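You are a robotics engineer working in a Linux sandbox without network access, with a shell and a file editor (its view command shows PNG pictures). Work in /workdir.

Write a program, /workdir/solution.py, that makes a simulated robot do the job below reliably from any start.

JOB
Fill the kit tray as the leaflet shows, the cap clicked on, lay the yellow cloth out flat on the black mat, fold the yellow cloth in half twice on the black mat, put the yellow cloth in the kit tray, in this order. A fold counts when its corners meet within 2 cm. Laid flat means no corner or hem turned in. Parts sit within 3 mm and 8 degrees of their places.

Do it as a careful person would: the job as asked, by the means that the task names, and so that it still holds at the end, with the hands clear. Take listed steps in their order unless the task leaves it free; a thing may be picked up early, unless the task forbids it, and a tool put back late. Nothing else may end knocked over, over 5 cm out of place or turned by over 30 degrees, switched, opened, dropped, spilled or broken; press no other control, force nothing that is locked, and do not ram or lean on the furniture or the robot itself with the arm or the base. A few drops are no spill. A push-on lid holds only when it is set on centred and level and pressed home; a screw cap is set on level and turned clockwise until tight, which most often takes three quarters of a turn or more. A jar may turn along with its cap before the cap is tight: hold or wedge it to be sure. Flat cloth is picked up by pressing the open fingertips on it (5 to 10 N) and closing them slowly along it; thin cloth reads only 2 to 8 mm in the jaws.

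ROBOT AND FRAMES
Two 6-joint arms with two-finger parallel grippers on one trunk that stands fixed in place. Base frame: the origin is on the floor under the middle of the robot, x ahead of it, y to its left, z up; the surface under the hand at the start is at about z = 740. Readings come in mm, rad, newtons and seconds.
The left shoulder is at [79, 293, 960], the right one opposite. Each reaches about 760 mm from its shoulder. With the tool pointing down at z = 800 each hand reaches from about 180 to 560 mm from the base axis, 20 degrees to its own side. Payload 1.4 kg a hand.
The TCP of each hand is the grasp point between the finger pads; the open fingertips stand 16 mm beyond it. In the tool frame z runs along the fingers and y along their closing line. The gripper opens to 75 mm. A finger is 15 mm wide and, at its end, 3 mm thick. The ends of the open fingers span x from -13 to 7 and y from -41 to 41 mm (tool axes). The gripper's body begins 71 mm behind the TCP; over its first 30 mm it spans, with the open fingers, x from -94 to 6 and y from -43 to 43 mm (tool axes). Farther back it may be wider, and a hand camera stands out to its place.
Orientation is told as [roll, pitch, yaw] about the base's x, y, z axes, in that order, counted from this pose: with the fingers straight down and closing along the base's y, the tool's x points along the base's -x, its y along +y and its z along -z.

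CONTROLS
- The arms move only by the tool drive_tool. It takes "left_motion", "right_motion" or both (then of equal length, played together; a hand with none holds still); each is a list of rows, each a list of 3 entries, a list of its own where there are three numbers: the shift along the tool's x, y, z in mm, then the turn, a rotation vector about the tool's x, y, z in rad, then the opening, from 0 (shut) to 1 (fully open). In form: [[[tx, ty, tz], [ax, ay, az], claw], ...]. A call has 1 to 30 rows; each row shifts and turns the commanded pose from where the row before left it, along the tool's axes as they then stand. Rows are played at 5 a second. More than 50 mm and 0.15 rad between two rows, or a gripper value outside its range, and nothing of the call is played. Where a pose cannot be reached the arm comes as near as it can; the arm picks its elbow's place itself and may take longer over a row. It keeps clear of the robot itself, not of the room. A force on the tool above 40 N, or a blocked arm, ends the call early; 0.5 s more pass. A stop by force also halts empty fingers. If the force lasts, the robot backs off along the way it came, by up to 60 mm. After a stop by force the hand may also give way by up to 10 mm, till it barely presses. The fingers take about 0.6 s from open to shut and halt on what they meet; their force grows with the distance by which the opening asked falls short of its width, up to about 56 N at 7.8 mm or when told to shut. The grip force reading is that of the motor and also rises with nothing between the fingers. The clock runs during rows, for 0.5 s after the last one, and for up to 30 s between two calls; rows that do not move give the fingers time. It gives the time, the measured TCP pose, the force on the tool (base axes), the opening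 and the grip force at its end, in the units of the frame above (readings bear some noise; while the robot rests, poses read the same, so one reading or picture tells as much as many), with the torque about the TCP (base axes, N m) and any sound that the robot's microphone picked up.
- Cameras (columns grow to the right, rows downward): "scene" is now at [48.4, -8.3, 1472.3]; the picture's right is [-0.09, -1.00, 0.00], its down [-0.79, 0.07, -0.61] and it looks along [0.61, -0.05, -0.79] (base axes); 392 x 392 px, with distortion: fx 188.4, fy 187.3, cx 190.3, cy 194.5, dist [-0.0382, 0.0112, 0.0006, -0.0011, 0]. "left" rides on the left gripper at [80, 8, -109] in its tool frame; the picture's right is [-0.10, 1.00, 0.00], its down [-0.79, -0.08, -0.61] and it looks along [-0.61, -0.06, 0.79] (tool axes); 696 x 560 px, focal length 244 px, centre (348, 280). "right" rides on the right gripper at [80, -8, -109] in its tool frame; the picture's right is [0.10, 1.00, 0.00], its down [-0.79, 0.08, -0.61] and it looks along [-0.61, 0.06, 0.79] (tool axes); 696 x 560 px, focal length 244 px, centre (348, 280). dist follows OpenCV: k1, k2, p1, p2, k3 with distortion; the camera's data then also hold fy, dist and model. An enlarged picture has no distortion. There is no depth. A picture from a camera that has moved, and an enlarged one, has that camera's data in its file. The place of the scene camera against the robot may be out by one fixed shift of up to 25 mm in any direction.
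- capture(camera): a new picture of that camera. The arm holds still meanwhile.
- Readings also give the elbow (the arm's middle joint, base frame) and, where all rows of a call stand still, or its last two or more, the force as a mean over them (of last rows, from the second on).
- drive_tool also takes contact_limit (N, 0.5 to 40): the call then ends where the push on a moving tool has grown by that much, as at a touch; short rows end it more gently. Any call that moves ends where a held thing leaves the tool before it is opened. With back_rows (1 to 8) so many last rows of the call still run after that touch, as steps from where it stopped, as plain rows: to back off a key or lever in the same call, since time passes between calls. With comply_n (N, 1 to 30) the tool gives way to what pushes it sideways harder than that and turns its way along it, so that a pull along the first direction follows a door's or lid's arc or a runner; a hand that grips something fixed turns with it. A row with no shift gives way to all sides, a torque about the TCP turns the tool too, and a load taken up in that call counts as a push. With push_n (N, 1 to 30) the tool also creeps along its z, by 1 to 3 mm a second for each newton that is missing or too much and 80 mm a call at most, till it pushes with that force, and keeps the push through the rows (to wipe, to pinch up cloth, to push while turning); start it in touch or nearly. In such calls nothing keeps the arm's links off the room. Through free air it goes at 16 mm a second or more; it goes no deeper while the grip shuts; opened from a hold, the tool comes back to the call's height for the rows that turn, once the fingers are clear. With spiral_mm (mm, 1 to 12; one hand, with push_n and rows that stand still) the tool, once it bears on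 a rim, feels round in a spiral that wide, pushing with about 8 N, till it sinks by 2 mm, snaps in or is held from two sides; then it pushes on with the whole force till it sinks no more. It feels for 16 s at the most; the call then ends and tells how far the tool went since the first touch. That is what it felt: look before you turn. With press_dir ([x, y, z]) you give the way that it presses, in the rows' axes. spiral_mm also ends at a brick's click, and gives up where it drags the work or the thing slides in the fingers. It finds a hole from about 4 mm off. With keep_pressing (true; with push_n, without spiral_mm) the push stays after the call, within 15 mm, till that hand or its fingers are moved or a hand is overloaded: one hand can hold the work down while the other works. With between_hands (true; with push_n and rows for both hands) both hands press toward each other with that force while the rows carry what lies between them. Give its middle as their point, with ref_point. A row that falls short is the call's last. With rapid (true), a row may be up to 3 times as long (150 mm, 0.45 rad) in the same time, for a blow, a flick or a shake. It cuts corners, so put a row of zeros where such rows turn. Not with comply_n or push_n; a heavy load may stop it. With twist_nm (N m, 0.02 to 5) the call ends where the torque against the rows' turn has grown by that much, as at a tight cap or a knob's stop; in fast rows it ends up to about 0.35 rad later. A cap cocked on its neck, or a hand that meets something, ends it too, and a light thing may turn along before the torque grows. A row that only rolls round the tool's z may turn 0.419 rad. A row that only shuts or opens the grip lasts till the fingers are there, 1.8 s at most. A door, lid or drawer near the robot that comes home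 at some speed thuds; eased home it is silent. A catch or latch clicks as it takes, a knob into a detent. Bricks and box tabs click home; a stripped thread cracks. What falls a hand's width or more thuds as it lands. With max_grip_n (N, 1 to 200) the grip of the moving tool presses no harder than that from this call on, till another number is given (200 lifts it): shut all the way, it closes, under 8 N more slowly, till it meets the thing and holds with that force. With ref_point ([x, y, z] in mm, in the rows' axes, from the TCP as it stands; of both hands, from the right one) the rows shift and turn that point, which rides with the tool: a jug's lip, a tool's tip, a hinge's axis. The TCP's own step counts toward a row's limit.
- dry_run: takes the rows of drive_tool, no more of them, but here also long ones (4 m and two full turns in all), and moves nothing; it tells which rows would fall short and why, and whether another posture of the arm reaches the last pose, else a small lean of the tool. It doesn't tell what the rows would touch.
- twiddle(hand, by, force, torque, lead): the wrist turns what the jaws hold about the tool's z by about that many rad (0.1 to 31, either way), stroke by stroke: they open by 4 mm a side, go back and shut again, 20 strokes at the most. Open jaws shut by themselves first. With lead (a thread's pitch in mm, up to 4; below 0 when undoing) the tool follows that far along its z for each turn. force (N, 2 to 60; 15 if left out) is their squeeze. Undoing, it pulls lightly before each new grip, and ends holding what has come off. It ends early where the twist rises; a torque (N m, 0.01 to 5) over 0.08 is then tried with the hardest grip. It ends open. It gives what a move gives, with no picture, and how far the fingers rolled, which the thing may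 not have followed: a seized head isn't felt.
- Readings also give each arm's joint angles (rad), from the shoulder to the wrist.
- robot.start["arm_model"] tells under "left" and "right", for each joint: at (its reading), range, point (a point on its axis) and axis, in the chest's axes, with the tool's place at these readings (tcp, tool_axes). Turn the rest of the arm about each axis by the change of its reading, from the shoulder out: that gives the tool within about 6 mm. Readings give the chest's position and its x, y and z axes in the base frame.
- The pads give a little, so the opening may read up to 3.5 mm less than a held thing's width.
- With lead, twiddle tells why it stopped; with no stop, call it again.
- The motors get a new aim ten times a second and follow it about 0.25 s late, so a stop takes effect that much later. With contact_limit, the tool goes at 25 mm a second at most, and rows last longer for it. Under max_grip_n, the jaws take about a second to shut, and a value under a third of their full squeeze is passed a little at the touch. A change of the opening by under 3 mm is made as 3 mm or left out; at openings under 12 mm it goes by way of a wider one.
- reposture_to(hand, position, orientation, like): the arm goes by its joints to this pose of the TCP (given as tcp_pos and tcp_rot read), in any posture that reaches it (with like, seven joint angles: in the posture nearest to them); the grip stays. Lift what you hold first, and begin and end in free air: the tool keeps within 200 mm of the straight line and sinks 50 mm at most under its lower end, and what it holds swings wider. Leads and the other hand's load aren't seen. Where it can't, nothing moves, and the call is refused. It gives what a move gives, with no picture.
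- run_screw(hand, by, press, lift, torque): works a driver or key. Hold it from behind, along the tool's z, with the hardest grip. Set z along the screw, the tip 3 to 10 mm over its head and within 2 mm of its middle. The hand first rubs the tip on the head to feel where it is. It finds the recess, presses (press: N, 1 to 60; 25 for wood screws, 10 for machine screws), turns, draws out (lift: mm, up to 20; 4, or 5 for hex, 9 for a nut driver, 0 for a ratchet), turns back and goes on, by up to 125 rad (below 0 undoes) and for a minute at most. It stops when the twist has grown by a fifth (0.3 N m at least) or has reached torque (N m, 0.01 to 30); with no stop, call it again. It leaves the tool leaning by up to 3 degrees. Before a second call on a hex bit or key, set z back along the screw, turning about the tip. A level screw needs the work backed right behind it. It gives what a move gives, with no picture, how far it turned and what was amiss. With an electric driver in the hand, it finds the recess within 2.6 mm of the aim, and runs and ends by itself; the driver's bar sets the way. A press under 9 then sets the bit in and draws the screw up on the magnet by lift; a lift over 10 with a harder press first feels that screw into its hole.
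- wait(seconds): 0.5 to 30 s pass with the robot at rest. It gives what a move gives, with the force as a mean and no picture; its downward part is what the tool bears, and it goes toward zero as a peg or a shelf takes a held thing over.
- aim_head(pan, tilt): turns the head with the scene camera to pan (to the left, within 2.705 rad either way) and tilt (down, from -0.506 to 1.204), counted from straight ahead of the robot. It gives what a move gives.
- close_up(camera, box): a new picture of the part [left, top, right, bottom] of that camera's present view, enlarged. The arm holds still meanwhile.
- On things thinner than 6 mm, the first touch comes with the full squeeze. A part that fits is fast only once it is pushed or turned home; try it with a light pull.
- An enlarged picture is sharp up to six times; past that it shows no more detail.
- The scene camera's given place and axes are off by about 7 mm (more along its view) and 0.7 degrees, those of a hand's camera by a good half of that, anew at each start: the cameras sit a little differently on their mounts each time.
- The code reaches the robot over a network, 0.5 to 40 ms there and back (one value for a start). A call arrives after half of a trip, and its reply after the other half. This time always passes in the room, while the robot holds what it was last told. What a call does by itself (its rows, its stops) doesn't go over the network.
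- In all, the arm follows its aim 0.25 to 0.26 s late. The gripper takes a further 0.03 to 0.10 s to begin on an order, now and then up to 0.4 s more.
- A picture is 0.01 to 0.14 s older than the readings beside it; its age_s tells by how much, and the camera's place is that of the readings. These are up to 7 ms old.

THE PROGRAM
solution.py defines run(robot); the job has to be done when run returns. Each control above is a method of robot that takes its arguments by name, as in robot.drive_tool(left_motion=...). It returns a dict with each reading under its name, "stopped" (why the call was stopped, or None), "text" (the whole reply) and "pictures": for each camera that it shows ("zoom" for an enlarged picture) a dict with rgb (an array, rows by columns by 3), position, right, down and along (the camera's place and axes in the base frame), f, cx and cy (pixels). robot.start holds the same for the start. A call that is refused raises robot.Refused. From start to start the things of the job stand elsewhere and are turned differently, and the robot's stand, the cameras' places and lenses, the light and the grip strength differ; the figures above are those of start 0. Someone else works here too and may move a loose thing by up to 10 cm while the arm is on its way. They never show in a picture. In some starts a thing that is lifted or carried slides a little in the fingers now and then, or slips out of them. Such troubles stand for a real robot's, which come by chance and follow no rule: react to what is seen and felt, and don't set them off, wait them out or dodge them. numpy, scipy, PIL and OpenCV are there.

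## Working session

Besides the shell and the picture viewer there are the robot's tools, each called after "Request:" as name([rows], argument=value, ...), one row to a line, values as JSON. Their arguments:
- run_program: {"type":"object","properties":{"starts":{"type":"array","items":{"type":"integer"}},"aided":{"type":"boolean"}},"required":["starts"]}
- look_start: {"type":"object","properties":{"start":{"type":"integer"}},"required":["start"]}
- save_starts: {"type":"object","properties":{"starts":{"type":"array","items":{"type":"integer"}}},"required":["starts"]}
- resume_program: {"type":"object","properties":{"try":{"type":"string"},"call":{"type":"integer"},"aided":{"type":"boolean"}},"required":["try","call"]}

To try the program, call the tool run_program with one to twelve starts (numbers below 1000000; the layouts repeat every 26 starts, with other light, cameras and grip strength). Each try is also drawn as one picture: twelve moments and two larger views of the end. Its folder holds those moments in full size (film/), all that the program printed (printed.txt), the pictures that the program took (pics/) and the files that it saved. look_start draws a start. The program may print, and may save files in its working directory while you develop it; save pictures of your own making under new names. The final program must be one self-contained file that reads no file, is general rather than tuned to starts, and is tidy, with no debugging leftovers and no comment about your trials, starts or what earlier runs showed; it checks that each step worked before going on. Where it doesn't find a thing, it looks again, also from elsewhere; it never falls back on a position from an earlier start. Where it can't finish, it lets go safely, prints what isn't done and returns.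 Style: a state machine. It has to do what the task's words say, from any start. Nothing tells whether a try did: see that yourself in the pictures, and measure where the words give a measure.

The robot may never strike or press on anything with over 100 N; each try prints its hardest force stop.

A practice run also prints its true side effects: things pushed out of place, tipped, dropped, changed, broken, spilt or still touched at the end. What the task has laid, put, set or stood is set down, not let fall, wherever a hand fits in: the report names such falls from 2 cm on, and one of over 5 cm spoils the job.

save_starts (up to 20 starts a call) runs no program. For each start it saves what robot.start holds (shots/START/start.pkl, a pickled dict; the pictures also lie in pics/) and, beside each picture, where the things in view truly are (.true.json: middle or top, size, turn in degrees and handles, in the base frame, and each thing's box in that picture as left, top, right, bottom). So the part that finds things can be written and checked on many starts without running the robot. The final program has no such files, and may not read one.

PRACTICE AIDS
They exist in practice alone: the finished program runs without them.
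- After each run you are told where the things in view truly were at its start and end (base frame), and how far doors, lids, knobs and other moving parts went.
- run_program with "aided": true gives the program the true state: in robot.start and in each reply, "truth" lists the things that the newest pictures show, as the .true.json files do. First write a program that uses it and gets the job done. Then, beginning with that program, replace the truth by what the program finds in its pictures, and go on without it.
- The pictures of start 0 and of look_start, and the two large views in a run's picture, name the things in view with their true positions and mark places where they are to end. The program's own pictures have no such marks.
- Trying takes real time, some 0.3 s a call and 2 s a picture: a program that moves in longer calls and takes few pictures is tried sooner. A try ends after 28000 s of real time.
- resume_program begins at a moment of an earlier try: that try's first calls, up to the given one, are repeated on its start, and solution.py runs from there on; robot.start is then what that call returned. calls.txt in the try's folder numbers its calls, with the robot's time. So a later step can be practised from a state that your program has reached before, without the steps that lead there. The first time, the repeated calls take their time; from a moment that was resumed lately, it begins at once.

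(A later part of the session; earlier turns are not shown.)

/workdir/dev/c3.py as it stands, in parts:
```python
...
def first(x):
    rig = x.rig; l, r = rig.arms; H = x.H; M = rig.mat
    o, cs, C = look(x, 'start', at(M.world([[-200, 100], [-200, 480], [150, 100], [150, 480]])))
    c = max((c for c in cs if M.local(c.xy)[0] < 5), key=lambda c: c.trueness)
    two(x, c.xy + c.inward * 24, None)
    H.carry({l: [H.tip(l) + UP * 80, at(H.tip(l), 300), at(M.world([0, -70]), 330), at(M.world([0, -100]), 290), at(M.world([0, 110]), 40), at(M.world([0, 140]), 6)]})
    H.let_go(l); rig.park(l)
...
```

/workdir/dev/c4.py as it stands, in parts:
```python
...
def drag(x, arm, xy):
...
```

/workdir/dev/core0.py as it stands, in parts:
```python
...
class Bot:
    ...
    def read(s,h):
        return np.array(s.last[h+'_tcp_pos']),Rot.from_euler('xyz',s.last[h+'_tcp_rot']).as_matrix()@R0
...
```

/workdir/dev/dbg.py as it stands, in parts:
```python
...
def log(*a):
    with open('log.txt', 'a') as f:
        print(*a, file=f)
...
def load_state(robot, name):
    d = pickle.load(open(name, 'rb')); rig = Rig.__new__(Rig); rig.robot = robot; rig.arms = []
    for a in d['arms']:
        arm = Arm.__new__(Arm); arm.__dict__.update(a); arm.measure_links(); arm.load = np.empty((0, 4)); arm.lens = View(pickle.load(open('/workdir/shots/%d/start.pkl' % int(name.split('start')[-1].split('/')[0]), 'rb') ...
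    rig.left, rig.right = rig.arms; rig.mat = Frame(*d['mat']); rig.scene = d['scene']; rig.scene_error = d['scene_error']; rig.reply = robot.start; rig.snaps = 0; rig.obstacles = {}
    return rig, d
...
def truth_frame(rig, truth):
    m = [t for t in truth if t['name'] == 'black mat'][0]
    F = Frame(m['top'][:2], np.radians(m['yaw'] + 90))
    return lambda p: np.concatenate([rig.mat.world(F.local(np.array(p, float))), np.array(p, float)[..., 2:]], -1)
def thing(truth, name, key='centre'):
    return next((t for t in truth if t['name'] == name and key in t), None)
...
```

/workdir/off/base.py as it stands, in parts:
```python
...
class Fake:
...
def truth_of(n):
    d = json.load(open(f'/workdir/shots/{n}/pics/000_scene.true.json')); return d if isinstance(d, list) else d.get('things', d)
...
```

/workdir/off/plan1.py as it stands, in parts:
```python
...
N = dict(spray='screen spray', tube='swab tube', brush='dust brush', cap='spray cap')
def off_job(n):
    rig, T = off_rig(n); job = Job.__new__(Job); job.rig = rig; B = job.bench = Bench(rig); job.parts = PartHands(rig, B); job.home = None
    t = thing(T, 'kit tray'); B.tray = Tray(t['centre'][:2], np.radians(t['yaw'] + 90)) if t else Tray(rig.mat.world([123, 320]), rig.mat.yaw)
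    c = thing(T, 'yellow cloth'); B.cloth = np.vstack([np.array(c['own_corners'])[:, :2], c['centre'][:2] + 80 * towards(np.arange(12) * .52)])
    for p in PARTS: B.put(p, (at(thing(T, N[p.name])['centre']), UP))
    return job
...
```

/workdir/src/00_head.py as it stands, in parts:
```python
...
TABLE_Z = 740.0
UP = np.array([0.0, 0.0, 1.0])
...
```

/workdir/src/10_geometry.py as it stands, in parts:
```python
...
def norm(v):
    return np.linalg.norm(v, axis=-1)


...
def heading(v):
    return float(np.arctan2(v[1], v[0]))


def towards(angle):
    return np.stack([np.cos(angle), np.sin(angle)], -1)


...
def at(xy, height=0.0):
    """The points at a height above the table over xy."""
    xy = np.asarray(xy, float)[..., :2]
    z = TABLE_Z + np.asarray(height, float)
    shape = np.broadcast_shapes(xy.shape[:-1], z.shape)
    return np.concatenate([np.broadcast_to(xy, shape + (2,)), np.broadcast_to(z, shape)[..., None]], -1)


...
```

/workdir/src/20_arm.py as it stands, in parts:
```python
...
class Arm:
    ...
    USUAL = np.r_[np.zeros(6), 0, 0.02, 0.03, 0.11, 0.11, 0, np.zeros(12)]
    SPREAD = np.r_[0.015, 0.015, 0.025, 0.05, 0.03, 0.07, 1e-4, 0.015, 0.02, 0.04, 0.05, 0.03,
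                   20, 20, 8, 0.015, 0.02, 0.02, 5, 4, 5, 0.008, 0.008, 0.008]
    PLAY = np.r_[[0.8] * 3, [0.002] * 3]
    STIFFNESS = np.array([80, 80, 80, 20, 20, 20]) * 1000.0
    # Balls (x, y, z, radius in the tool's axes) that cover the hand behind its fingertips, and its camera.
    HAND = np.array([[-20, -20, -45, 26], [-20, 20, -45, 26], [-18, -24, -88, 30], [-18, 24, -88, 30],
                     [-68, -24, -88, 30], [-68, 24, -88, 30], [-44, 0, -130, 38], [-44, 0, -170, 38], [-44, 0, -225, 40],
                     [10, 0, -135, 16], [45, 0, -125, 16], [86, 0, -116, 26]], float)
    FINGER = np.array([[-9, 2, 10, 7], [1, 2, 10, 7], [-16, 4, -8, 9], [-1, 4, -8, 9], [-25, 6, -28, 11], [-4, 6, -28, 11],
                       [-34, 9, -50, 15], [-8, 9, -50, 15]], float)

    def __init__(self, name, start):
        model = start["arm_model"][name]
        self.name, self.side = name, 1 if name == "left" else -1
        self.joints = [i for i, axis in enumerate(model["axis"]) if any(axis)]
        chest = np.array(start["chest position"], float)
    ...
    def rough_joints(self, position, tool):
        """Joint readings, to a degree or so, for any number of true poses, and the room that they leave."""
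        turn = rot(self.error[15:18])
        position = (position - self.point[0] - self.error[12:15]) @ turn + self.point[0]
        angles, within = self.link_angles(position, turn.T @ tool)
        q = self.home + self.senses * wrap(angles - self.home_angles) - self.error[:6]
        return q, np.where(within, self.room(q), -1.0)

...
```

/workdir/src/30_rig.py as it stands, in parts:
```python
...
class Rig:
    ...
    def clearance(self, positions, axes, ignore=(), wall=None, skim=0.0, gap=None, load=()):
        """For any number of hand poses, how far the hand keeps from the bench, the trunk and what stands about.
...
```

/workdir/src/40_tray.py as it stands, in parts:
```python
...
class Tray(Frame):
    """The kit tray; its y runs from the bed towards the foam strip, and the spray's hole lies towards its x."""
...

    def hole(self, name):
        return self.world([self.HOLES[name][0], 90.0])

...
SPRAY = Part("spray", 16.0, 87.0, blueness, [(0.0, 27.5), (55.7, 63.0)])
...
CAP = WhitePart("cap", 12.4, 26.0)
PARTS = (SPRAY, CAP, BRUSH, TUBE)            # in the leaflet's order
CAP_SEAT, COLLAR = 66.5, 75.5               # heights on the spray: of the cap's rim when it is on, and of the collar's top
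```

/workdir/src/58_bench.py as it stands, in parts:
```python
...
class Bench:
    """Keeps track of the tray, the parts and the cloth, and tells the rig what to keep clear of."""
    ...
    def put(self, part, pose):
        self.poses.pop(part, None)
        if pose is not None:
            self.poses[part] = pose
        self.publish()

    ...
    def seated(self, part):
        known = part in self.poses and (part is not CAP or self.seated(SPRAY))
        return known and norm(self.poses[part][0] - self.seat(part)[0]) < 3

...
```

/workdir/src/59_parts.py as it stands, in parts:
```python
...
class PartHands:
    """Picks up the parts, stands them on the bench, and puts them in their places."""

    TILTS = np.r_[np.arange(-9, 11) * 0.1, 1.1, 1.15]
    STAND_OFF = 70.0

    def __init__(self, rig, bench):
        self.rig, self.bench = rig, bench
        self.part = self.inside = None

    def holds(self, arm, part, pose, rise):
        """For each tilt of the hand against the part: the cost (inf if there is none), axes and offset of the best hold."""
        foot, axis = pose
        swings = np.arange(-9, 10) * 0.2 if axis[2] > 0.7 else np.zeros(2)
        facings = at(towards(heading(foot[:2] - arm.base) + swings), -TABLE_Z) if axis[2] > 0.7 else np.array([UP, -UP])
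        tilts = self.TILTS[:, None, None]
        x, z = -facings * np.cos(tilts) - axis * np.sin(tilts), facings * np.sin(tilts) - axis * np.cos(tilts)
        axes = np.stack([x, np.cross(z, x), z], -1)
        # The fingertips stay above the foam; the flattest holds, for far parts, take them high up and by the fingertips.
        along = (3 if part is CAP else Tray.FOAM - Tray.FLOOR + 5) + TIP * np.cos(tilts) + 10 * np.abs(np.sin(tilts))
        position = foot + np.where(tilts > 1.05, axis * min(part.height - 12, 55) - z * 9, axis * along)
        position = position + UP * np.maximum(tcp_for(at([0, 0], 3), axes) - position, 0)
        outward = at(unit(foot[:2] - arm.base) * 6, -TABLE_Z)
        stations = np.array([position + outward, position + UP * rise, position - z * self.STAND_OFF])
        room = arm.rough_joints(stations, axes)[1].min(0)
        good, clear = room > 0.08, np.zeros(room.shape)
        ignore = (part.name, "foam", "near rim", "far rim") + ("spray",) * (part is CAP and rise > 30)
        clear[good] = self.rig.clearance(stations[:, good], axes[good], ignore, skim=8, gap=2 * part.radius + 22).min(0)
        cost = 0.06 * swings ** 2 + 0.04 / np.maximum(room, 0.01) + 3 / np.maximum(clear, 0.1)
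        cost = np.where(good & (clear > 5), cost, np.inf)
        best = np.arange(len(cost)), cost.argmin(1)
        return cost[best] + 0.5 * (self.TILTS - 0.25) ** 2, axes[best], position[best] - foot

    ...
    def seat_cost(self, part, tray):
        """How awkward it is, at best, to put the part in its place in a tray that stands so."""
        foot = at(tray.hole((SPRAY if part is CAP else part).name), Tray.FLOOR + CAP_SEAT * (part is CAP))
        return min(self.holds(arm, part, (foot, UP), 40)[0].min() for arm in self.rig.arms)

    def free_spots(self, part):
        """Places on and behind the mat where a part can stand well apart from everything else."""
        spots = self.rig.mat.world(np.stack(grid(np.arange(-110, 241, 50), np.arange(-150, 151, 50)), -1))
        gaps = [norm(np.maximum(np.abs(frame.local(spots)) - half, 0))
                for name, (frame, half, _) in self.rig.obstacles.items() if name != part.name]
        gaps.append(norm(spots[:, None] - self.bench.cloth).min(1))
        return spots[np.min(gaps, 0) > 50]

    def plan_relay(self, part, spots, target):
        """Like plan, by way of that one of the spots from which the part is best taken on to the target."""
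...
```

```bash
cd /workdir; cat src/80_job.py src/58_bench.py dev/dbg.py dev/p2.py dev/j0.py off/base.py off/plan1.py
```

```text
# ---------------------------------------------------------------- the job, as a state machine

class Job:
    """Each state is a method that does one step, checks it, and names the next state."""

    PATIENCE = 14           # how many steps may go wrong before the job is given up

    def __init__(self, robot):
        self.rig = Rig(robot)
        self.bench = self.parts = self.home = None
        self.troubles = 0

    def run(self, state="calibrate"):
        while state != "done":
            log('STATE', state, self.rig.reply["clock"], round(time.process_time()))
            try:
                state = getattr(self, state)()
            except (Trouble, self.rig.robot.Refused) as trouble:
                log('TROUBLE', trouble)
                self.troubles += 1
                self.let_go()
                if self.troubles > self.PATIENCE or self.bench is None:
                    return print(f"Stopped in the step '{state}': {trouble}.")
                state = "survey"

    def let_go(self):
        """Set down what the hands hold, and take them out of the way."""
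        rig = self.rig
        for arm in rig.arms:
            arm.relax()
            if len(arm.load) and not (arm.gap > 12 and self.parts.put_aside(arm)):
                self.parts.release(arm)
        rig.park(*rig.arms)

    def calibrate(self):
        rig = self.rig
        rig.park(*rig.arms)
        rig.locate_mat()
        for arm in rig.arms:
            rig.locate_fingers(arm)
            rig.calibrate(arm)
            rig.park(arm)
        self.bench = Bench(rig)
        self.parts = PartHands(rig, self.bench)
        return "survey"

    def survey(self):
        """Look where the tray and the loose parts are now."""
        bench = self.bench
        self.rig.park(*self.rig.arms)
        if not bench.look_at_tray() or not bench.look_at_cloth():
            raise Trouble("the tray or the cloth is not in view")
        missing = bench.look_for([part for part in PARTS if not bench.seated(part)])
        if missing:
            raise Trouble(f"the {missing[0].name} is not in view")
        loose = [part for part in PARTS if not bench.seated(part)]
        if not loose:
            return "return_tray" if self.home else "flatten"
        return "fetch_tray" if max(self.parts.seat_cost(part, bench.tray) for part in loose) > 0.65 else "fill"

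    def slide_tray(self, drag):
        """Move one part out of the tray's way or, if there is none, slide the tray; True in that case."""
        bench, parts = self.bench, self.parts
        if drag.cost == np.inf:
            raise Trouble("no hand can slide the tray")
        for part in PARTS:
            if not bench.seated(part) and drag.sweeps(part, bench.poses[part][0][:2]):
                spots = parts.free_spots(part)
                target = at(drag.target.hole((SPRAY if part is CAP else part).name), Tray.FLOOR + CAP_SEAT * (part is CAP))
                spots = spots[~drag.sweeps(part, spots) & (np.abs(drag.target.local(spots)) > Tray.HALF + 60).any(-1)]
                self.move_part(*parts.plan_relay(part, spots, (target, UP))[1:], parts.set_down)
                return False
        if not drag.run():
            raise Trouble("the tray did not follow the hand")
        bench.move_tray(drag.target)
        return True

    def move_part(self, source, target, finish):
        if source is None:
            raise Trouble("no hand can take a part where it has to go")
        log(source.part.name, finish.__name__, source.arm.name, 'tilt', round(np.arccos(-source.axes[2, 2]), 2), target.pose[0].round()); G['arm'] = source.arm
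        if not self.parts.pick(source):
            raise Trouble(f"the {source.part.name} was not picked up")
        if not finish(target):
            raise Trouble(f"the {source.part.name} did not get to its place")

    def fetch_tray(self):
        """Slide the tray along the bench until the hands reach its holes with ease."""
        rig, tray = self.rig, self.bench.tray
        self.home = self.home or tray
        options = []
        obstacles, rig.obstacles = rig.obstacles, {}
        for offset in np.stack(grid([0, -25], np.arange(-240, 241, 40)), -1):
            target = Tray(tray.xy + offset @ rig.mat.axes, tray.yaw)
            if rig.mat.local(target.hull())[:, 1].max() < 460:
                cost = max(self.parts.seat_cost(part, target) for part in PARTS)
                options.append((cost + norm(offset) / 1000 + 0.1 * (offset[0] != 0), target))
        rig.obstacles = obstacles
        target = min(options, key=lambda option: option[0])[1]
        log('fetch', rig.mat.local(target.xy) - rig.mat.local(tray.xy))
        if norm(target.xy - tray.xy) < 1:
            return "fill"
        self.slide_tray(Drag(rig, tray, target))
        return "survey"

    def fill(self):
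        """Put the next part in its place, or nearer to it."""
        bench, parts = self.bench, self.parts
        part = next(part for part in PARTS if not bench.seated(part))
        cost, *holds = parts.plan(part, bench.poses[part], bench.seat(part), 40)
        if cost > 0.85:
            relay_cost, *relay = parts.plan_relay(part, parts.free_spots(part), bench.seat(part))
            log('relay', cost, relay_cost)
            if relay_cost < cost - 0.1:
                self.move_part(*relay, parts.set_down)
                return "survey"
        self.move_part(*holds, parts.insert)
        return "survey"

    def return_tray(self):
        if norm(self.bench.tray.xy - self.home.xy) > 20:
            self.slide_tray(Drag(self.rig, self.bench.tray, self.home))
        else:
            self.home = None
        return "survey"

    def flatten(self):
        return "done"


# ---------------------------------------------------------------- what stands where

class Bench:
    """Keeps track of the tray, the parts and the cloth, and tells the rig what to keep clear of."""

    TILES = [(60, -110), (60, 110), (240, -110), (240, 110), (-90, -110), (-90, 110), (240, 340), (-20, 340), (60, -300)]

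    def __init__(self, rig):
        self.rig, self.tray, self.cloth = rig, None, None
        self.poses = {}
        self.publish()

    def publish(self):
        mat = self.rig.mat
        boxes = {"back of the bench": (Frame(mat.world([650, 100]), mat.yaw), np.array([300, 600]), 300),
                 "side of the bench": (Frame(mat.world([100, -565]), mat.yaw), np.array([270, 300]), 45)}
        boxes.update({part.name: part.obstacle(*pose) for part, pose in self.poses.items()})
        if self.tray is not None:
            boxes.update(self.tray.obstacles())
        self.rig.obstacles = boxes

    def put(self, part, pose):
        self.poses.pop(part, None)
        if pose is not None:
            self.poses[part] = pose
        self.publish()

    def on_bench(self, xy):
        return (np.abs(self.rig.mat.local(xy) - [130, 60]) < [305, 460]).all(-1)

    def seat(self, part):
        """Where the part belongs."""
        if part is CAP:
            foot, axis = self.poses[SPRAY]
            return foot + axis * CAP_SEAT, axis
        return at(self.tray.hole(part.name), Tray.FLOOR), UP

    def seated(self, part):
        known = part in self.poses and (part is not CAP or self.seated(SPRAY))
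        return known and norm(self.poses[part][0] - self.seat(part)[0]) < 3

    def wide_view(self):
        return self.rig.scene_view(at(self.rig.mat.world([130, 110] + box_corners([290, 400]))))

    def look_at_tray(self):
        """True if the scene camera shows the tray; what sits in it goes along with it."""
        before = self.tray
        inside = [part for part in self.poses if self.seated(part)] if before else []
        for rough in (before, None):
            rough = rough or find_tray(self.wide_view(), self.rig.mat)
            if rough is not None:
                view = self.rig.scene_view(rough.foam_corners())
                for part in inside:
                    view.hide(part.hull(at(rough.world(before.local(self.poses[part][0])), self.poses[part][0][2] - TABLE_Z), UP))
                tray, _, share = rough.fitted(view)
                if share > 0.5:
                    self.move_tray(tray)
                    return True
        return False

    def move_tray(self, tray):
        inside = [part for part in PARTS if self.tray and self.seated(part)]
        self.tray = tray
        for part in inside:
            self.poses[part] = self.seat(part)
        self.publish()

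    def spot(self, part, view, near=None, within=130.0):
        """The pose of a loose part in a picture, or None."""
        if part is CAP:
            for other, pose in self.poses.items():
                if other is not CAP:
                    view.hide(other.hull(*pose))

        def allowed(xy):
            outside = (np.abs(self.tray.local(xy)) > Tray.HALF + 5).any(-1)
            return self.on_bench(xy) & outside & (near is None or norm(xy - near[:2]) < within)

        return part.find(view, allowed)

    def tile(self, xy, half=130):
        return self.rig.scene_view(np.vstack([at(xy[:2] + box_corners([half, half]), height) for height in (0, 60)]))

    def look_for(self, parts):
        """Find these loose parts with the scene camera; gives those that it does not show."""
        tiles, views = [self.rig.mat.world(tile) for tile in self.TILES], {}
        for part in sorted(parts, key=lambda part: part is CAP):
            last = self.poses.get(part)
            order = range(len(tiles)) if last is None else np.argsort(norm(tiles - last[0][:2]))
            self.put(part, None)
            for i in order:
                if i not in views:
                    views[i] = self.tile(tiles[i])
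                rough = self.spot(part, views[i])
                pose = rough and self.spot(part, self.tile(rough[0], 70), rough[0], 40)
                if pose:
                    self.put(part, pose)
                    break
        return [part for part in parts if part not in self.poses]

    def look_at_cloth(self):
        self.cloth = cloth_outline(self.wide_view(), 8)
        return self.cloth is not None

import pickle, time, os
np.set_printoptions(linewidth=200, suppress=True, precision=2)
_LOG = []
def log(*a):
    with open('log.txt', 'a') as f:
        print(*a, file=f)
def save_state(rig, name, **extra):
    pickle.dump(dict(arms=[{k: v for k, v in a.__dict__.items() if k != 'lens'} for a in rig.arms], mat=(rig.mat.xy, rig.mat.yaw), scene=rig.scene, scene_error=rig.scene_error, **extra), open(name, 'wb'))
def load_state(robot, name):
    d = pickle.load(open(name, 'rb')); rig = Rig.__new__(Rig); rig.robot = robot; rig.arms = []
    for a in d['arms']:
        arm = Arm.__new__(Arm); arm.__dict__.update(a); arm.measure_links(); arm.load = np.empty((0, 4)); arm.lens = View(pickle.load(open('/workdir/shots/%d/start.pkl' % int(name.split('start')[-1].split('/')[0]), 'rb'))['pictures'][arm.name]); arm.friction = a.get('friction', np.array([3.0, 11.0, 7.0, 5.0, 6.0, 4.0]) / 1000); arm.update(robot.start); arm.rest_here(); arm.claw = 0 if arm.gap < 12 else arm.gap / 75; rig.arms.append(arm)
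    rig.left, rig.right = rig.arms; rig.mat = Frame(*d['mat']); rig.scene = d['scene']; rig.scene_error = d['scene_error']; rig.reply = robot.start; rig.snaps = 0; rig.obstacles = {}
    return rig, d
def vdump(v):
    d = dict(v.__dict__); d['rgb'] = v.rgb.astype(np.uint8); d.pop('gray'); d = {k: x for k, x in d.items() if k in ('rgb','f','centre','position','axes','hidden','hand','q')}
    return d
def vload(d):
    v = View.__new__(View); v.__dict__.update(d); v.rgb = v.rgb.astype(np.float32); v.gray = v.rgb.mean(2); return v
def truth_frame(rig, truth):
    m = [t for t in truth if t['name'] == 'black mat'][0]
    F = Frame(m['top'][:2], np.radians(m['yaw'] + 90))
    return lambda p: np.concatenate([rig.mat.world(F.local(np.array(p, float))), np.array(p, float)[..., 2:]], -1)
def thing(truth, name, key='centre'):
    return next((t for t in truth if t['name'] == name and key in t), None)
class Spy:
    """logs every call with whatever its reply says beyond the readings"""
    def __init__(s, robot): s._r = robot; s.start = robot.start; s.Refused = robot.Refused; s.n = 0; s.truth = None
    def __getattr__(s, name):
        fn = getattr(s._r, name)
        def call(**kw):
            rep = fn(**kw); s.n += 1
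            keys = ('clock', 'left_', 'right_', 'chest', 'head pan', 'truth')
            txt = ' | '.join(l for l in rep.get('text', '').split('\n') if l.strip() and not l.startswith(keys))
            a = {k: (len(v) if k.endswith('motion') else v) for k, v in kw.items() if k != 'press_dir'}
            with open('spy.txt', 'a') as f:
                print(s.n, rep.get('clock'), name, a, rep.get('stopped') or '', txt[:600] if name not in ('capture', 'close_up') else '', [rep.get(h + k) for h in HANDS if h + '_motion' in kw for k in ('_tcp_pos', '_finger_gap', '_contact_force')], file=f)
            return rep
        return call
def guard(fn):
    def run(robot):
        import traceback
        try: fn(robot)
        except Exception: log('CRASH', traceback.format_exc()[-700:])
    return run
NAMES = dict(spray='screen spray', tube='swab tube', brush='dust brush', cap='spray cap')
G = {}
def SNAP(v, name=''):
    G['n'] = G.get('n', 0) + 1; cv2.imwrite(f"s{G['n']:02d}_{name}.png", v.rgb[..., ::-1].astype(np.uint8)); pickle.dump(vdump(v), open(f"v{G['n']:02d}.pkl", 'wb'))
def TRUTH(part):
    T = G['x'].robot.close_up(camera=G['arm'].name, box=[0, 0, 696, 560])['truth']; t = thing(T, NAMES[part.name]); b = thing(T, 'kit tray', 'top') or G.get('b'); G['b'] = b
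    if not (t and b): return log('      no truth')
    tr = Tray(b['top'][:2], np.radians(b['yaw'] + 90)); tr = Tray(tr.world([0, 31]), tr.yaw)
    ref = tr.hole(part.name) if part is not CAP else np.array(thing(T, 'screen spray')['centre'][:2])
    d = np.r_[t['centre'][:2] - ref, t['centre'][2] - 740 - part.height / 2]
    log('      true', (t['centre'][:2] - ref).round(1), t['centre'][2] - 740 - part.height / 2, t.get('tilt'), b['top'][:2], b['yaw'])
    return d
def start_no(): return int(os.getcwd().split('start')[-1])
@guard
def run(robot):
    robot = Spy(robot); job = G['job'] = Job(robot)
    class x: pass
    x.robot = robot; G['x'] = x
    job.run(); save_state(job.rig, 'state.pkl', tray=(job.bench.tray.xy, job.bench.tray.yaw), calls=robot.n); SNAP(job.bench.wide_view())
import glob, pickle, json, sys
for f in sorted(glob.glob('/workdir/src/*.py')): exec(compile(open(f).read(), f, 'exec'))
exec(open('/workdir/dev/dbg.py').read())
class Fake:
    def __init__(s, n): s.start = pickle.load(open(f'/workdir/shots/{n}/start.pkl', 'rb'))
def truth_of(n):
    d = json.load(open(f'/workdir/shots/{n}/pics/000_scene.true.json')); return d if isinstance(d, list) else d.get('things', d)
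def off_rig(n):
    rig = Rig(Fake(n)); T = truth_of(n); m = [t for t in T if t['name'] == 'black mat'][0]
    rig.mat = Frame(m['top'][:2], np.radians(m['yaw'] + 90)); return rig, T
LAYOUTS = [0, 1, 4, 7, 8, 15, 17, 20, 23, 3, 13, 16, 24]
exec(open('/workdir/off/base.py').read())
log = print; G = {}
N = dict(spray='screen spray', tube='swab tube', brush='dust brush', cap='spray cap')
def off_job(n):
    rig, T = off_rig(n); job = Job.__new__(Job); job.rig = rig; B = job.bench = Bench(rig); job.parts = PartHands(rig, B); job.home = None
    t = thing(T, 'kit tray'); B.tray = Tray(t['centre'][:2], np.radians(t['yaw'] + 90)) if t else Tray(rig.mat.world([123, 320]), rig.mat.yaw)
    c = thing(T, 'yellow cloth'); B.cloth = np.vstack([np.array(c['own_corners'])[:, :2], c['centre'][:2] + 80 * towards(np.arange(12) * .52)])
    for p in PARTS: B.put(p, (at(thing(T, N[p.name])['centre']), UP))
    return job
if __name__ == '__main__':
  for n in map(int, sys.argv[1:]):
    job = off_job(n); B = job.bench; t0 = time.time(); out = []
    def survey():
        loose = [p for p in PARTS if not B.seated(p)]
        if not loose: return "return_tray" if job.home else "done"
        return "fetch_tray" if max(job.parts.seat_cost(p, B.tray) for p in loose) > 0.65 else "fill"
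    def move_part(a, b, fin):
        if a is None: raise Trouble('no plan')
        out.append(f'{a.part.name}:{fin.__name__[0]}{a.arm.name[0].upper()}{np.arccos(-a.axes[2,2]):.1f}'); B.put(a.part, b.pose)
    job.survey, job.move_part = survey, move_part; log = lambda *a: None
    Drag.run = lambda s: out.append(f'drag{s.arm.name[0].upper()}{job.rig.mat.local(s.target.xy).round()} c{s.cost:.2f}') or True
    state = 'survey'
    try:
        for i in range(50):
            state = getattr(job, state)()
            if state == 'done': break
    except Trouble as t: out.append(str(t))
    print(n, *out, round(time.time() - t0))
```

```bash
cd /workdir; python3 - <<'E'
import re
s=open('src/59_parts.py').read()
s=s.replace("TILTS = np.r_[np.arange(-9, 11) * 0.1, 1.1, 1.15]","TILTS = np.r_[np.arange(-9, 11) * 0.1, 1.1, 1.15, 1.2, 1.25]")
s=s.replace("axis * min(part.height - 12, 55) - z * 9","axis * min(part.height - 10, 58) - z * 9")
open('src/59_parts.py','w').write(s)
s=open('src/20_arm.py').read()
s=s.replace("[86, 0, -116, 26]","[84, 0, -114, 21]")
open('src/20_arm.py','w').write(s)
E
./b.sh dev/dbg.py dev/p2.py dev/j0.py; python3 off/plan1.py 20 23 8; sed -n 285,300p src/20_arm.py; sed -n 1,112p src/30_rig.py
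```

```text
20 spray:sR1.1 spray:iL0.7 cap:iL0.6 brush:iL0.7 tube:sR0.4 tube:iL0.5 3
23 spray:sR0.3 spray:iL0.7 cap:sR0.4 cap:iL0.6 brush:iL0.7 tube:sR0.5 tube:iL0.5 5
8 spray:sR0.6 spray:iL0.6 cap:iL0.5 brush:sR0.3 brush:iL0.5 tube:iL0.7 4


# ---------------------------------------------------------------- both arms and the cameras

class Rig:
    """Moves the arms to true poses and takes pictures whose camera poses are true."""

    def __init__(self, robot):
        self.robot = robot
        self.arms = [Arm(name, robot.start) for name in HANDS]
        self.left, self.right = self.arms
        self.reply, self.snaps = robot.start, 0
        self.mat = None
        self.scene = robot.start["pictures"]["scene"]
        self.scene_error = np.zeros(6)
        self.obstacles = {}

    def other(self, arm):
        return self.right if arm is self.left else self.left

    def heard(self, reply):
        self.reply = reply
        self.snaps += "snap" in reply["text"] or "click" in reply["text"]
        for arm in self.arms:
            arm.update(reply)
        return reply

    def play(self, paths, claws=None, **options):
        """Drive along paths of joint readings of equal length; True if the call ran to its end."""
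        count = len(next(iter(paths.values())))
        for first in range(0, count, 30):
            motions = {}
            for arm, path in paths.items():
                claw = np.broadcast_to((claws or {}).get(arm, arm.claw), count)
                motions[arm.name + "_motion"] = [arm.row_to(*row) for row in list(zip(path, claw))[first:first + 30]]
            reply = self.heard(self.robot.drive_tool(**motions, **options))
            short = "out of reach" in reply["text"] and any(norm(arm.pose[0] - arm.goal[0]) > 25 for arm in paths)
            if reply["stopped"] or short or "push_n" in options or "comply_n" in options:
                for arm in paths:
                    arm.rest_here()
            if reply["stopped"] or short:
                return False
        return True

    def sync(self, *arms):
        """In free air, give the robot an absolute aim so that its commanded pose is known again."""
        for arm in arms:
            if arm.in_step:
                continue
            position, axes = arm.chain(arm.aim)[:2]
            angles = Rotation.from_matrix(axes @ TOOL_DOWN).as_euler("xyz")
            like = np.zeros(7)
            like[arm.joints] = arm.aim
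            try:
                self.heard(self.robot.reposture_to(hand=arm.name, position=position.tolist(),
                                                   orientation=angles.tolist(), like=like.tolist()))
            except self.robot.Refused:
                continue
            arm.command, arm.lead, arm.in_step = (position, axes), np.zeros(6), not self.reply["stopped"]

    @staticmethod
    def joint_path(arm, poses):
        path = []
        for pose in poses:
            q = arm.reach(pose, -0.02)
            if q is None:
                raise Trouble(f"the {arm.name} hand cannot reach {np.round(pose[0])}")
            path.append(q)
        return path

    def move(self, goals, step=20.0, claws=None, **options):
        """Move hands in straight lines through their lists of poses, in step with each other."""
        poses = {arm: [] for arm in goals}
        starts = {arm: arm.goal for arm in goals}
        for ends in zip(*goals.values()):
            twists = {arm: twist_between(starts[arm], end) for arm, end in zip(goals, ends)}
            count = max(max(norm(t[:3]) / step, norm(t[3:]) / min(0.105, step / 150)) for t in twists.values())
            count = max(int(np.ceil(count)), 1)
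            for arm, end in zip(goals, ends):
                poses[arm] += [shifted(starts[arm], twists[arm] * (i + 1) / count) for i in range(count)]
                starts[arm] = end
        return self.play({arm: self.joint_path(arm, poses[arm]) for arm in goals}, claws, **options)

    def line(self, arm, *poses, step=20.0, claw=None, **options):
        return self.move({arm: poses}, step, None if claw is None else {arm: claw}, **options)

    def shift(self, arm, offset, **options):
        position, axes = arm.goal
        return self.line(arm, (position + offset, axes), **options)

    def grip(self, claws, rows=4, **options):
        return self.play({arm: [arm.aim] * rows for arm in claws}, claws, **options)

    def settle(self, *arms, within=2.0):
        """Lead the joints on until friction no longer keeps the hands off their aims."""
        for _ in range(4):
            off = [arm for arm in arms if norm(arm.pose[0] - arm.goal[0]) > within]
            for arm in off:
                arm.lead = arm.lead + np.clip(arm.aim - arm.q, -0.02, 0.02)
            if not off or not self.play({arm: [arm.aim] for arm in off}):
                return

    def swing_path(self, arm, start, end, step):
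        """A path by the joints that sinks no lower than the line between its ends."""
        heights = [arm.true_chain(q)[0][2] for q in (start, end)]
        for count in itertools.count(1):
            path = [start + (end - start) * i / count for i in range(count + 1)]
            poses = [arm.chain(q)[:2] for q in path]
            twists = np.array([twist_between(a, b) for a, b in zip(poses, poses[1:])])
            if norm(twists[:, :3]).max() < step and norm(twists[:, 3:]).max() < 0.105:
                break
        for i in range(1, count):
            position, axes = arm.true_chain(path[i])[:2]
```

Request:
run_program(starts=[72], aided=true)

```text
start 72: the program ran to its end; ended at 111 s after 196 calls; force stops 0; side effects: none; picture: runs/130_start72/film.png
truly, at the start (base frame, mm): screen spray middle [780.0, -170.0, 784.0], turned -50.0 degrees; dust brush middle [500.0, -166.0, 776.0], turned 70.0 degrees; swab tube middle [599.0, -218.0, 773.0], turned 65.0 degrees; spray cap middle [488.0, -102.0, 753.0], turned 29.0 degrees; yellow cloth middle [424.0, 134.0, 759.0], its own corners [[392.0, 246.0, 741.0], [444.0, 163.0, 741.0], [518.0, 105.0, 757.0], [342.0, 87.0, 741.0]], 30% lying open; black mat top [472.0, -85.0, 740.0], turned -90.0 degrees; kit tray top [595.0, 204.0, 744.0], turned -90.0 degrees; thumb nut middle [605.0, -305.0, 745.0], turned -90.0 degrees; kit tray middle [595.0, 235.0, 755.0], turned -90.0 degrees
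truly, at the end (base frame, mm): screen spray middle [780.0, -170.0, 784.0], turned -50.0 degrees; dust brush middle [500.0, -166.0, 776.0], turned 70.0 degrees; swab tube middle [599.0, -218.0, 773.0], turned 65.0 degrees; spray cap middle [488.0, -102.0, 753.0], turned 29.0 degrees; yellow cloth middle [424.0, 134.0, 759.0], its own corners [[392.0, 246.0, 741.0], [444.0, 163.0, 741.0], [518.0, 105.0, 757.0], [342.0, 87.0, 741.0]], 30% lying open; black mat top [472.0, -85.0, 740.0], turned -90.0 degrees; kit tray top [595.0, 204.0, 744.0], turned -90.0 degrees
Stopped in the step 'fill': no hand can take a part where it has to go.
```

```bash
cd /workdir; cat runs/130_start72/log.txt | head -20; cat > off/far1.py <<'E'
exec(open('/workdir/off/plan1.py').read().split("if __name__")[0])
import shutil, os
job = off_job(20); rig0 = job.rig
class R: start = Fake(20).start
os.makedirs('/tmp/x_start20', exist_ok=True); shutil.copy('/workdir/runs/130_start72/state.pkl', '/tmp/x_start20/state.pkl')
rig, d = load_state(R, '/tmp/x_start20/state.pkl')
T = truth_of(20); F = truth_frame(rig, T)
B = Bench(rig); B.tray = Tray(*d['tray']); P = PartHands(rig, B)
for p in PARTS: B.put(p, (at(F(thing(T, N[p.name])['centre'])), UP))
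c = thing(T, 'yellow cloth'); B.cloth = F(np.array(c['own_corners']))[:, :2]
print({p.name: v[0] for p, v in B.poses.items()}, rig.right.error[12:18], rig.mat.xy)
arm = rig.right; part = SPRAY; foot, axis = B.poses[SPRAY]
print(P.holds(arm, part, (foot, UP), 25)[0])
for tilt in (1.1, 1.15, 1.2, 1.25, 1.3):
  for short in (9, 12):
    f = at(towards(heading(foot[:2] - arm.base)), -TABLE_Z)
    x, z = -f * np.cos(tilt) - axis * np.sin(tilt), f * np.sin(tilt) - axis * np.cos(tilt); axes = np.stack([x, np.cross(z, x), z], -1)
    pos = foot + axis * 58 - z * short
    st = np.array([pos + f * 6, pos, pos + UP * 25, pos - z * 70])
    print(tilt, short, arm.rough_joints(st, axes)[1], rig.clearance(st, np.array([axes] * 4), ('spray',), skim=8, gap=54))
E
python3 off/far1.py; grep -n "class Part" -A45 src/40_tray.py | head -120
```

```text
STATE calibrate 0.0 0
STATE survey 69.0 4
STATE fill 69.8 5
relay inf inf
TROUBLE no hand can take a part where it has to go
STATE survey 72.1 6
STATE fill 72.9 6
relay inf inf
TROUBLE no hand can take a part where it has to go
STATE survey 74.9 7
STATE fill 75.6 7
relay inf inf
TROUBLE no hand can take a part where it has to go
STATE survey 77.6 8
STATE fill 78.4 8
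relay inf inf
TROUBLE no hand can take a part where it has to go
STATE survey 80.4 9
STATE fill 81.1 9
relay inf inf
{'spray': array([ 784., -205.,  740.]), 'cap': array([ 492., -137.,  740.]), 'brush': array([ 504., -201.,  740.]), 'tube': array([ 603., -253.,  740.])} [-11.32 -34.04  -0.1    0.    -0.     0.01] [ 476. -120.]
[inf inf inf inf inf inf inf inf inf inf inf inf inf inf inf inf inf inf inf inf inf inf inf inf]
1.1 9 [-1.   -1.   -1.    0.87] [11.08  5.69  5.69 -4.11]
1.1 12 [-1.   -1.   -1.    0.89] [ 8.65  3.38  3.38 -1.57]
1.15 9 [-1.   -1.   -1.    0.95] [12.13  6.69  6.69 -4.47]
1.15 12 [-1.    0.1   0.12  0.97] [ 9.62  4.3   4.3  -2.16]
1.2 9 [-1.    0.23  0.26  0.98] [11.28  8.03  8.03 -4.6 ]
1.2 12 [0.12 0.3  0.32 0.99] [10.94  5.55  5.55 -2.24]
1.25 9 [0.22 0.36 0.38 0.97] [ 4.07  4.07  9.72 -5.15]
1.25 12 [0.29 0.41 0.43 0.99] [ 5.02  5.02  7.16 -2.79]
1.3 9 [0.33 0.44 0.47 0.94] [-3.04 -3.04 11.75 -6.1 ]
1.3 12 [0.39 0.48 0.51 0.93] [-2.23 -2.23  9.11 -3.77]
94:class Part:
95-    """A round part. Its pose is the middle of its foot and its axis; bands are the heights that have its colour."""
96-
97-    LIKELY = 0.5
98-
99-    def __init__(self, name, radius, height, colour, bands):
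100-        self.name, self.radius, self.height, self.colour, self.bands = name, radius, height, colour, bands
101-
102-    def tone(self, view):
103-        return self.colour(view.balanced)
104-
105-    def surface(self, eye, foot, axis, heights, shares, out=0.0):
106-        """Points on the side that faces the eye, and the normals there; a share of 1 or -1 is on its outline."""
107-        foot, axis = foot[..., None, :], axis[..., None, :]
108-        towards_eye = eye - foot - axis * np.sum((eye - foot) * axis, -1, keepdims=True)
109-        angle = np.arccos(np.minimum(self.radius / norm(towards_eye), 1))[..., None] * shares[:, None]
110-        normals = np.cos(angle) * unit(towards_eye) + np.sin(angle) * np.cross(axis, unit(towards_eye))
111-        return foot + axis * heights[:, None] + normals * (self.radius + out), normals
112-
113-    def contour(self, eye, foot, axis):
114-        """Points round the coloured bands, with tangents and outward directions."""
115-        pieces = []
116-        for low, high in self.bands:
117-            points, normals = self.surface(eye, foot, axis, *grid(np.arange(low + 2, high - 1, 2.0), [-1, 1]))
118-            pieces.append((points, 0 * points + axis, normals))
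119-            for height, sense in ((low, -1), (high, 1))[:1 + (low == 0)]:
120-                points, normals = self.surface(eye, foot, axis, *grid([height], np.linspace(-0.75, 0.75, 12)))
121-                pieces.append((points, np.cross(axis, normals), 0 * points + axis * sense))
122-        return [np.vstack(values) for values in zip(*pieces)]
123-
124-    def hull(self, foot, axis):
125-        across = np.linalg.svd(axis[None])[2][1:]
126-        return np.vstack([foot + axis * height + box_corners([self.radius + 2] * 2) @ across for height in (-1, self.height + 1)])
127-
128-    def balls(self, foot, axis):
129-        heights = np.linspace(self.radius - 4, self.height - self.radius + 4, 4)
130-        return np.c_[foot + axis * heights[:, None], np.full(4, self.radius + 2)]
131-
132-    def obstacle(self, foot, axis):
133-        middle, length = foot + axis * self.height / 2, self.height / 2 * norm(axis[:2])
134-        top = max(foot[2], foot[2] + axis[2] * self.height) + self.radius * norm(axis[:2])
135-        return Frame(middle[:2], heading(axis)), np.array([max(length, self.radius), self.radius]), top - TABLE_Z
136-
137-    def scores(self, view, feet, axes):
138-        """How well the picture shows the part at each of these poses, from 0 to 1."""
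139-        low, high = self.bands[0]
```

```bash
cd /workdir; sed -n 1,60p src/40_tray.py; python3 - <<'E'
s=open('src/40_tray.py').read()
i=s.index("    def hole(self")
j=s.index("\n\n", i)
s=s[:j]+'''

    def seat(self, part):
        """The pose in which the part belongs."""
        return at(self.hole((SPRAY if part is CAP else part).name), self.FLOOR + CAP_SEAT * (part is CAP)), UP'''+s[j:]
open('src/40_tray.py','w').write(s)
s=open('src/59_parts.py').read()
s=s.replace('''        foot = at(tray.hole((SPRAY if part is CAP else part).name), Tray.FLOOR + CAP_SEAT * (part is CAP))
        return min(self.holds(arm, part, (foot, UP), 40)[0].min() for arm in self.rig.arms)''','''        return min(self.holds(arm, part, tray.seat(part), 40)[0].min() for arm in self.rig.arms)''')
open('src/59_parts.py','w').write(s)
s=open('src/58_bench.py').read()
s=s.replace("        return at(self.tray.hole(part.name), Tray.FLOOR), UP\n","        return self.tray.seat(part)\n")
open('src/58_bench.py','w').write(s)
s=open('src/80_job.py').read()
s=s.replace('''                target = at(drag.target.hole((SPRAY if part is CAP else part).name), Tray.FLOOR + CAP_SEAT * (part is CAP))
''','').replace("parts.plan_relay(part, spots, (target, UP))[1:]","parts.plan_relay(part, spots, drag.target.seat(part))[1:]")
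s=s.replace('''        part = next(part for part in PARTS if not bench.seated(part))
''','''        part, *others = [part for part in PARTS if not bench.seated(part)]
''')
s=s.replace('''            log('relay', cost, relay_cost)
''','''            log('relay', cost, relay_cost)
            if min(cost, relay_cost) == np.inf and others:
                # Another part stands in the hand's way: the nearest goes first.
                place = bench.poses[part][0]
                other = min(others, key=lambda other: norm(bench.poses[other][0] - place))
                spots = parts.free_spots(other)
                relay_cost, *relay = parts.plan_relay(other, spots[norm(spots - place[:2]) > 280], bench.tray.seat(other))
''')
open('src/80_job.py','w').write(s)
E
./b.sh dev/dbg.py dev/p2.py dev/j0.py
```

```text
# ---------------------------------------------------------------- seeing the tray

class Tray(Frame):
    """The kit tray; its y runs from the bed towards the foam strip, and the spray's hole lies towards its x."""

    HALF = np.array([95.0, 125.0])
    FLOOR, FOAM, RIM = 4.0, 27.0, 30.0
    HOLES = {"spray": (55.0, 16.7), "brush": (-3.0, 11.1), "tube": (-57.5, 13.6)}      # x and radius

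    @property
    def bed(self):
        return Frame(self.world([0, -31]), self.yaw)

    def hole(self, name):
        return self.world([self.HOLES[name][0], 90.0])

    def foam_corners(self):
        return at(self.world([0, 90] + box_corners([98, 38])), self.FOAM)

    def hull(self):
        return np.vstack([at(self.world(box_corners(self.HALF)), height) for height in (0, self.RIM)])

    def obstacles(self):
        boxes = {"bed": ([0, -31], [90, 89], self.RIM), "foam": ([0, 92], [95, 33], self.RIM),
                 "near rim": ([-92, 0], [3, 125], 14), "far rim": ([92, 0], [3, 125], 14), "end rim": ([0, -122], [95, 3], 14)}
        return {name: (Frame(self.world(middle), self.yaw), np.array(half, float), height)
                for name, (middle, half, height) in boxes.items()}

    def fitted(self, view, reach=8.0, rise=0.5):
        """The tray as the foam's edges and holes show it, how much higher they seem, and the share that fits."""
        edge, outward = polygon_samples([0, 90] + box_corners([90, 30]), 24, 0.08)
        open_side = outward[:, 1] < -0.5
        heights = np.where(open_side & (self.local(view.position)[1] < 60), self.FLOOR, self.FOAM)
        for x, radius in self.HOLES.values():
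            ring = towards(heading([x, 90] - self.local(view.position)) + np.linspace(-1.3, 1.3, 14))
            edge, outward = np.vstack([edge, [x, 90] + ring * radius]), np.vstack([outward, ring])
            heights = np.r_[heights, np.full(len(ring), self.FOAM)]

        def moved(x):
            yaw = self.yaw + x[2]
            return Tray(self.world([0, 90]) + x[:2] - left_of(towards(yaw)) * 90, yaw)

        def contour(x):
            return level_contour(moved(x).world(edge), outward @ moved(x).axes, heights + x[3])

        x, share = fit_contour(view, np.log(view.gray + 5), contour, [reach, reach, reach / 60, rise], reach,
                               lambda inner, outer: (outer - inner > 0.15) & (inner < 4.8))
        return moved(x), x[3], share


def find_tray(view, mat):
    """The tray, from the dark foam strip beside its light bed, or None."""
    cell = 4.0
    cells = mat.world(np.stack(np.meshgrid(np.arange(-260, 420, cell), np.arange(-400, 640, cell), indexing="ij"), -1))
    pixels = view.project(at(cells, Tray.FOAM))
    shade, seen = np.log(sample(view.gray, pixels) + 5), view.sees(pixels)
    if seen.sum() < 2000:
        return None
```

Request:
run_program(starts=[72,49], aided=true)

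```text
start 72: the program ran to its end; ended at 318 s after 320 calls; force stops 0; side effects: none; picture: runs/131_start72/film.png
truly, at the start (base frame, mm): screen spray middle [780.0, -170.0, 784.0], turned -50.0 degrees; dust brush middle [500.0, -166.0, 776.0], turned 70.0 degrees; swab tube middle [599.0, -218.0, 773.0], turned 65.0 degrees; spray cap middle [488.0, -102.0, 753.0], turned 29.0 degrees; yellow cloth middle [424.0, 134.0, 759.0], its own corners [[392.0, 246.0, 741.0], [444.0, 163.0, 741.0], [518.0, 105.0, 757.0], [342.0, 87.0, 741.0]], 30% lying open; black mat top [472.0, -85.0, 740.0], turned -90.0 degrees; kit tray top [595.0, 204.0, 744.0], turned -90.0 degrees; thumb nut middle [605.0, -305.0, 745.0], turned -90.0 degrees; kit tray middle [595.0, 235.0, 755.0], turned -90.0 degrees
truly, at the end (base frame, mm): screen spray middle [780.0, -170.0, 784.0], turned -50.0 degrees; dust brush middle [361.0, -137.0, 776.0], turned 104.0 degrees; swab tube middle [411.0, -36.0, 773.0], turned 94.0 degrees; spray cap middle [409.0, -131.0, 753.0], turned 28.0 degrees; yellow cloth middle [424.0, 134.0, 759.0], its own corners [[392.0, 246.0, 741.0], [444.0, 163.0, 741.0], [518.0, 105.0, 757.0], [342.0, 87.0, 741.0]], 30% lying open; black mat top [472.0, -85.0, 740.0], turned -90.0 degrees; kit tray top [595.0, 204.0, 744.0], turned -90.0 degrees
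Stopped in the step 'fill': the cap was not picked up.

start 49: the program ran to its end; ended at 415 s after 386 calls; force stops 0; side effects: none; picture: runs/131_start49/film.png
truly, at the start (base frame, mm): screen spray middle [567.0, -277.0, 784.0], turned 59.0 degrees; dust brush middle [495.0, -146.0, 776.0], turned 145.0 degrees; swab tube middle [615.0, -99.0, 773.0], turned -67.0 degrees; spray cap middle [529.0, -403.0, 753.0], turned -86.0 degrees; yellow cloth middle [413.0, 120.0, 757.0], its own corners [[423.0, 237.0, 741.0], [435.0, 137.0, 741.0], [498.0, 65.0, 758.0], [335.0, 93.0, 741.0]], 32% lying open; black mat top [472.0, -185.0, 740.0], turned -90.0 degrees; kit tray top [595.0, 104.0, 744.0], turned -90.0 degrees; kit tray middle [595.0, 135.0, 755.0], turned -90.0 degrees
truly, at the end (base frame, mm): screen spray middle [650.0, 227.0, 787.0], turned 174.0 degrees; dust brush middle [591.0, 227.0, 780.0], turned -152.0 degrees; swab tube middle [536.0, 226.0, 777.0], turned 12.0 degrees; spray cap middle [650.0, 227.0, 823.0], turned 40.0 degrees; yellow cloth middle [413.0, 120.0, 757.0], its own corners [[423.0, 237.0, 741.0], [435.0, 137.0, 741.0], [498.0, 65.0, 758.0], [335.0, 93.0, 741.0]], 32% lying open; black mat top [472.0, -185.0, 740.0], turned -90.0 degrees; kit tray top [595.0, 104.0, 744.0], turned -90.0 degrees
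```

```bash
cd /workdir; cat runs/131_start72/log.txt | head -70; grep -n -B6 -A3 TROUBLE runs/131_start49/log.txt runs/129_start29/log.txt
```

```text
STATE calibrate 0.0 0
STATE survey 68.8 4
STATE fill 69.6 5
relay inf inf
tube set_down right tilt 0.4 [416. -70. 740.]
   sight tube [ 1.3 -0.1  0.1]
   gap 24.8 miss [0.1 0.8 1.5]
   in hand [-0.6  0.2 -0.5] [-0.  -2.5  0. ] [np.float64(1.0), np.float64(1.0)]
STATE survey 95.1 6
STATE fill 100.3 7
relay inf inf
brush set_down right tilt 0.3 [ 366. -170.  740.]
   sight brush [ 1.8 -2.   0.2]
   gap 19.6 miss [ 2.1  0.6 -0. ]
   in hand [ 0.4  0.1 -2.6] [-0. -2.  0.] [np.float64(1.0), np.float64(1.0)]
STATE survey 124.0 8
STATE fill 128.0 9
relay inf inf
cap set_down right tilt 0.3 [ 466. -120.  740.]
   sight cap [-77.3 -29.    0.2]
TROUBLE the cap was not picked up
STATE survey 141.5 10
STATE fill 142.3 11
relay inf inf
cap set_down right tilt 0.3 [ 466. -120.  740.]
   sight cap None
TROUBLE the cap was not picked up
STATE survey 154.2 12
STATE fill 155.0 13
relay inf inf
cap set_down right tilt 0.3 [ 466. -120.  740.]
   sight cap None
TROUBLE the cap was not picked up
STATE survey 166.7 14
STATE fill 167.4 15
relay inf inf
cap set_down right tilt 0.3 [ 466. -120.  740.]
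   sight cap None
TROUBLE the cap was not picked up
STATE survey 179.2 16
STATE fill 179.9 17
relay inf inf
cap set_down right tilt 0.3 [ 466. -120.  740.]
   sight cap None
TROUBLE the cap was not picked up
STATE survey 191.8 18
STATE fill 192.5 19
relay inf inf
cap set_down right tilt 0.3 [ 466. -120.  740.]
   sight cap None
TROUBLE the cap was not picked up
STATE survey 204.6 20
STATE fill 205.3 21
relay inf inf
cap set_down right tilt 0.3 [ 466. -120.  740.]
   sight cap None
TROUBLE the cap was not picked up
STATE survey 217.1 22
STATE fill 217.8 22
relay inf inf
cap set_down right tilt 0.3 [ 466. -120.  740.]
   sight cap None
TROUBLE the cap was not picked up
STATE survey 229.7 24
STATE fill 230.5 24
relay inf inf
cap set_down right tilt 0.3 [ 466. -120.  740.]
   sight cap None
TROUBLE the cap was not picked up
STATE survey 242.3 26
runs/129_start29/log.txt-40-      true [-0.5  1.3] 9.5 0 [490.0, -206.0] -135.0
runs/129_start29/log.txt-41-STATE survey 219.5 14
runs/129_start29/log.txt-42-STATE fill 225.8 15
runs/129_start29/log.txt-43-cap insert right tilt 0.5 [ 605. -142.  810.]
runs/129_start29/log.txt-44-   sight cap [ 2.5 -1.2  0. ]
runs/129_start29/log.txt-45-   gap 0.0 miss [ 1.1  0.1 -0.3]
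runs/129_start29/log.txt:46:TROUBLE the cap was not picked up
runs/129_start29/log.txt-47-STATE survey 245.4 16
runs/129_start29/log.txt-48-STATE fill 246.2 16
runs/129_start29/log.txt-49-cap insert right tilt 0.5 [ 605. -142.  810.]
```

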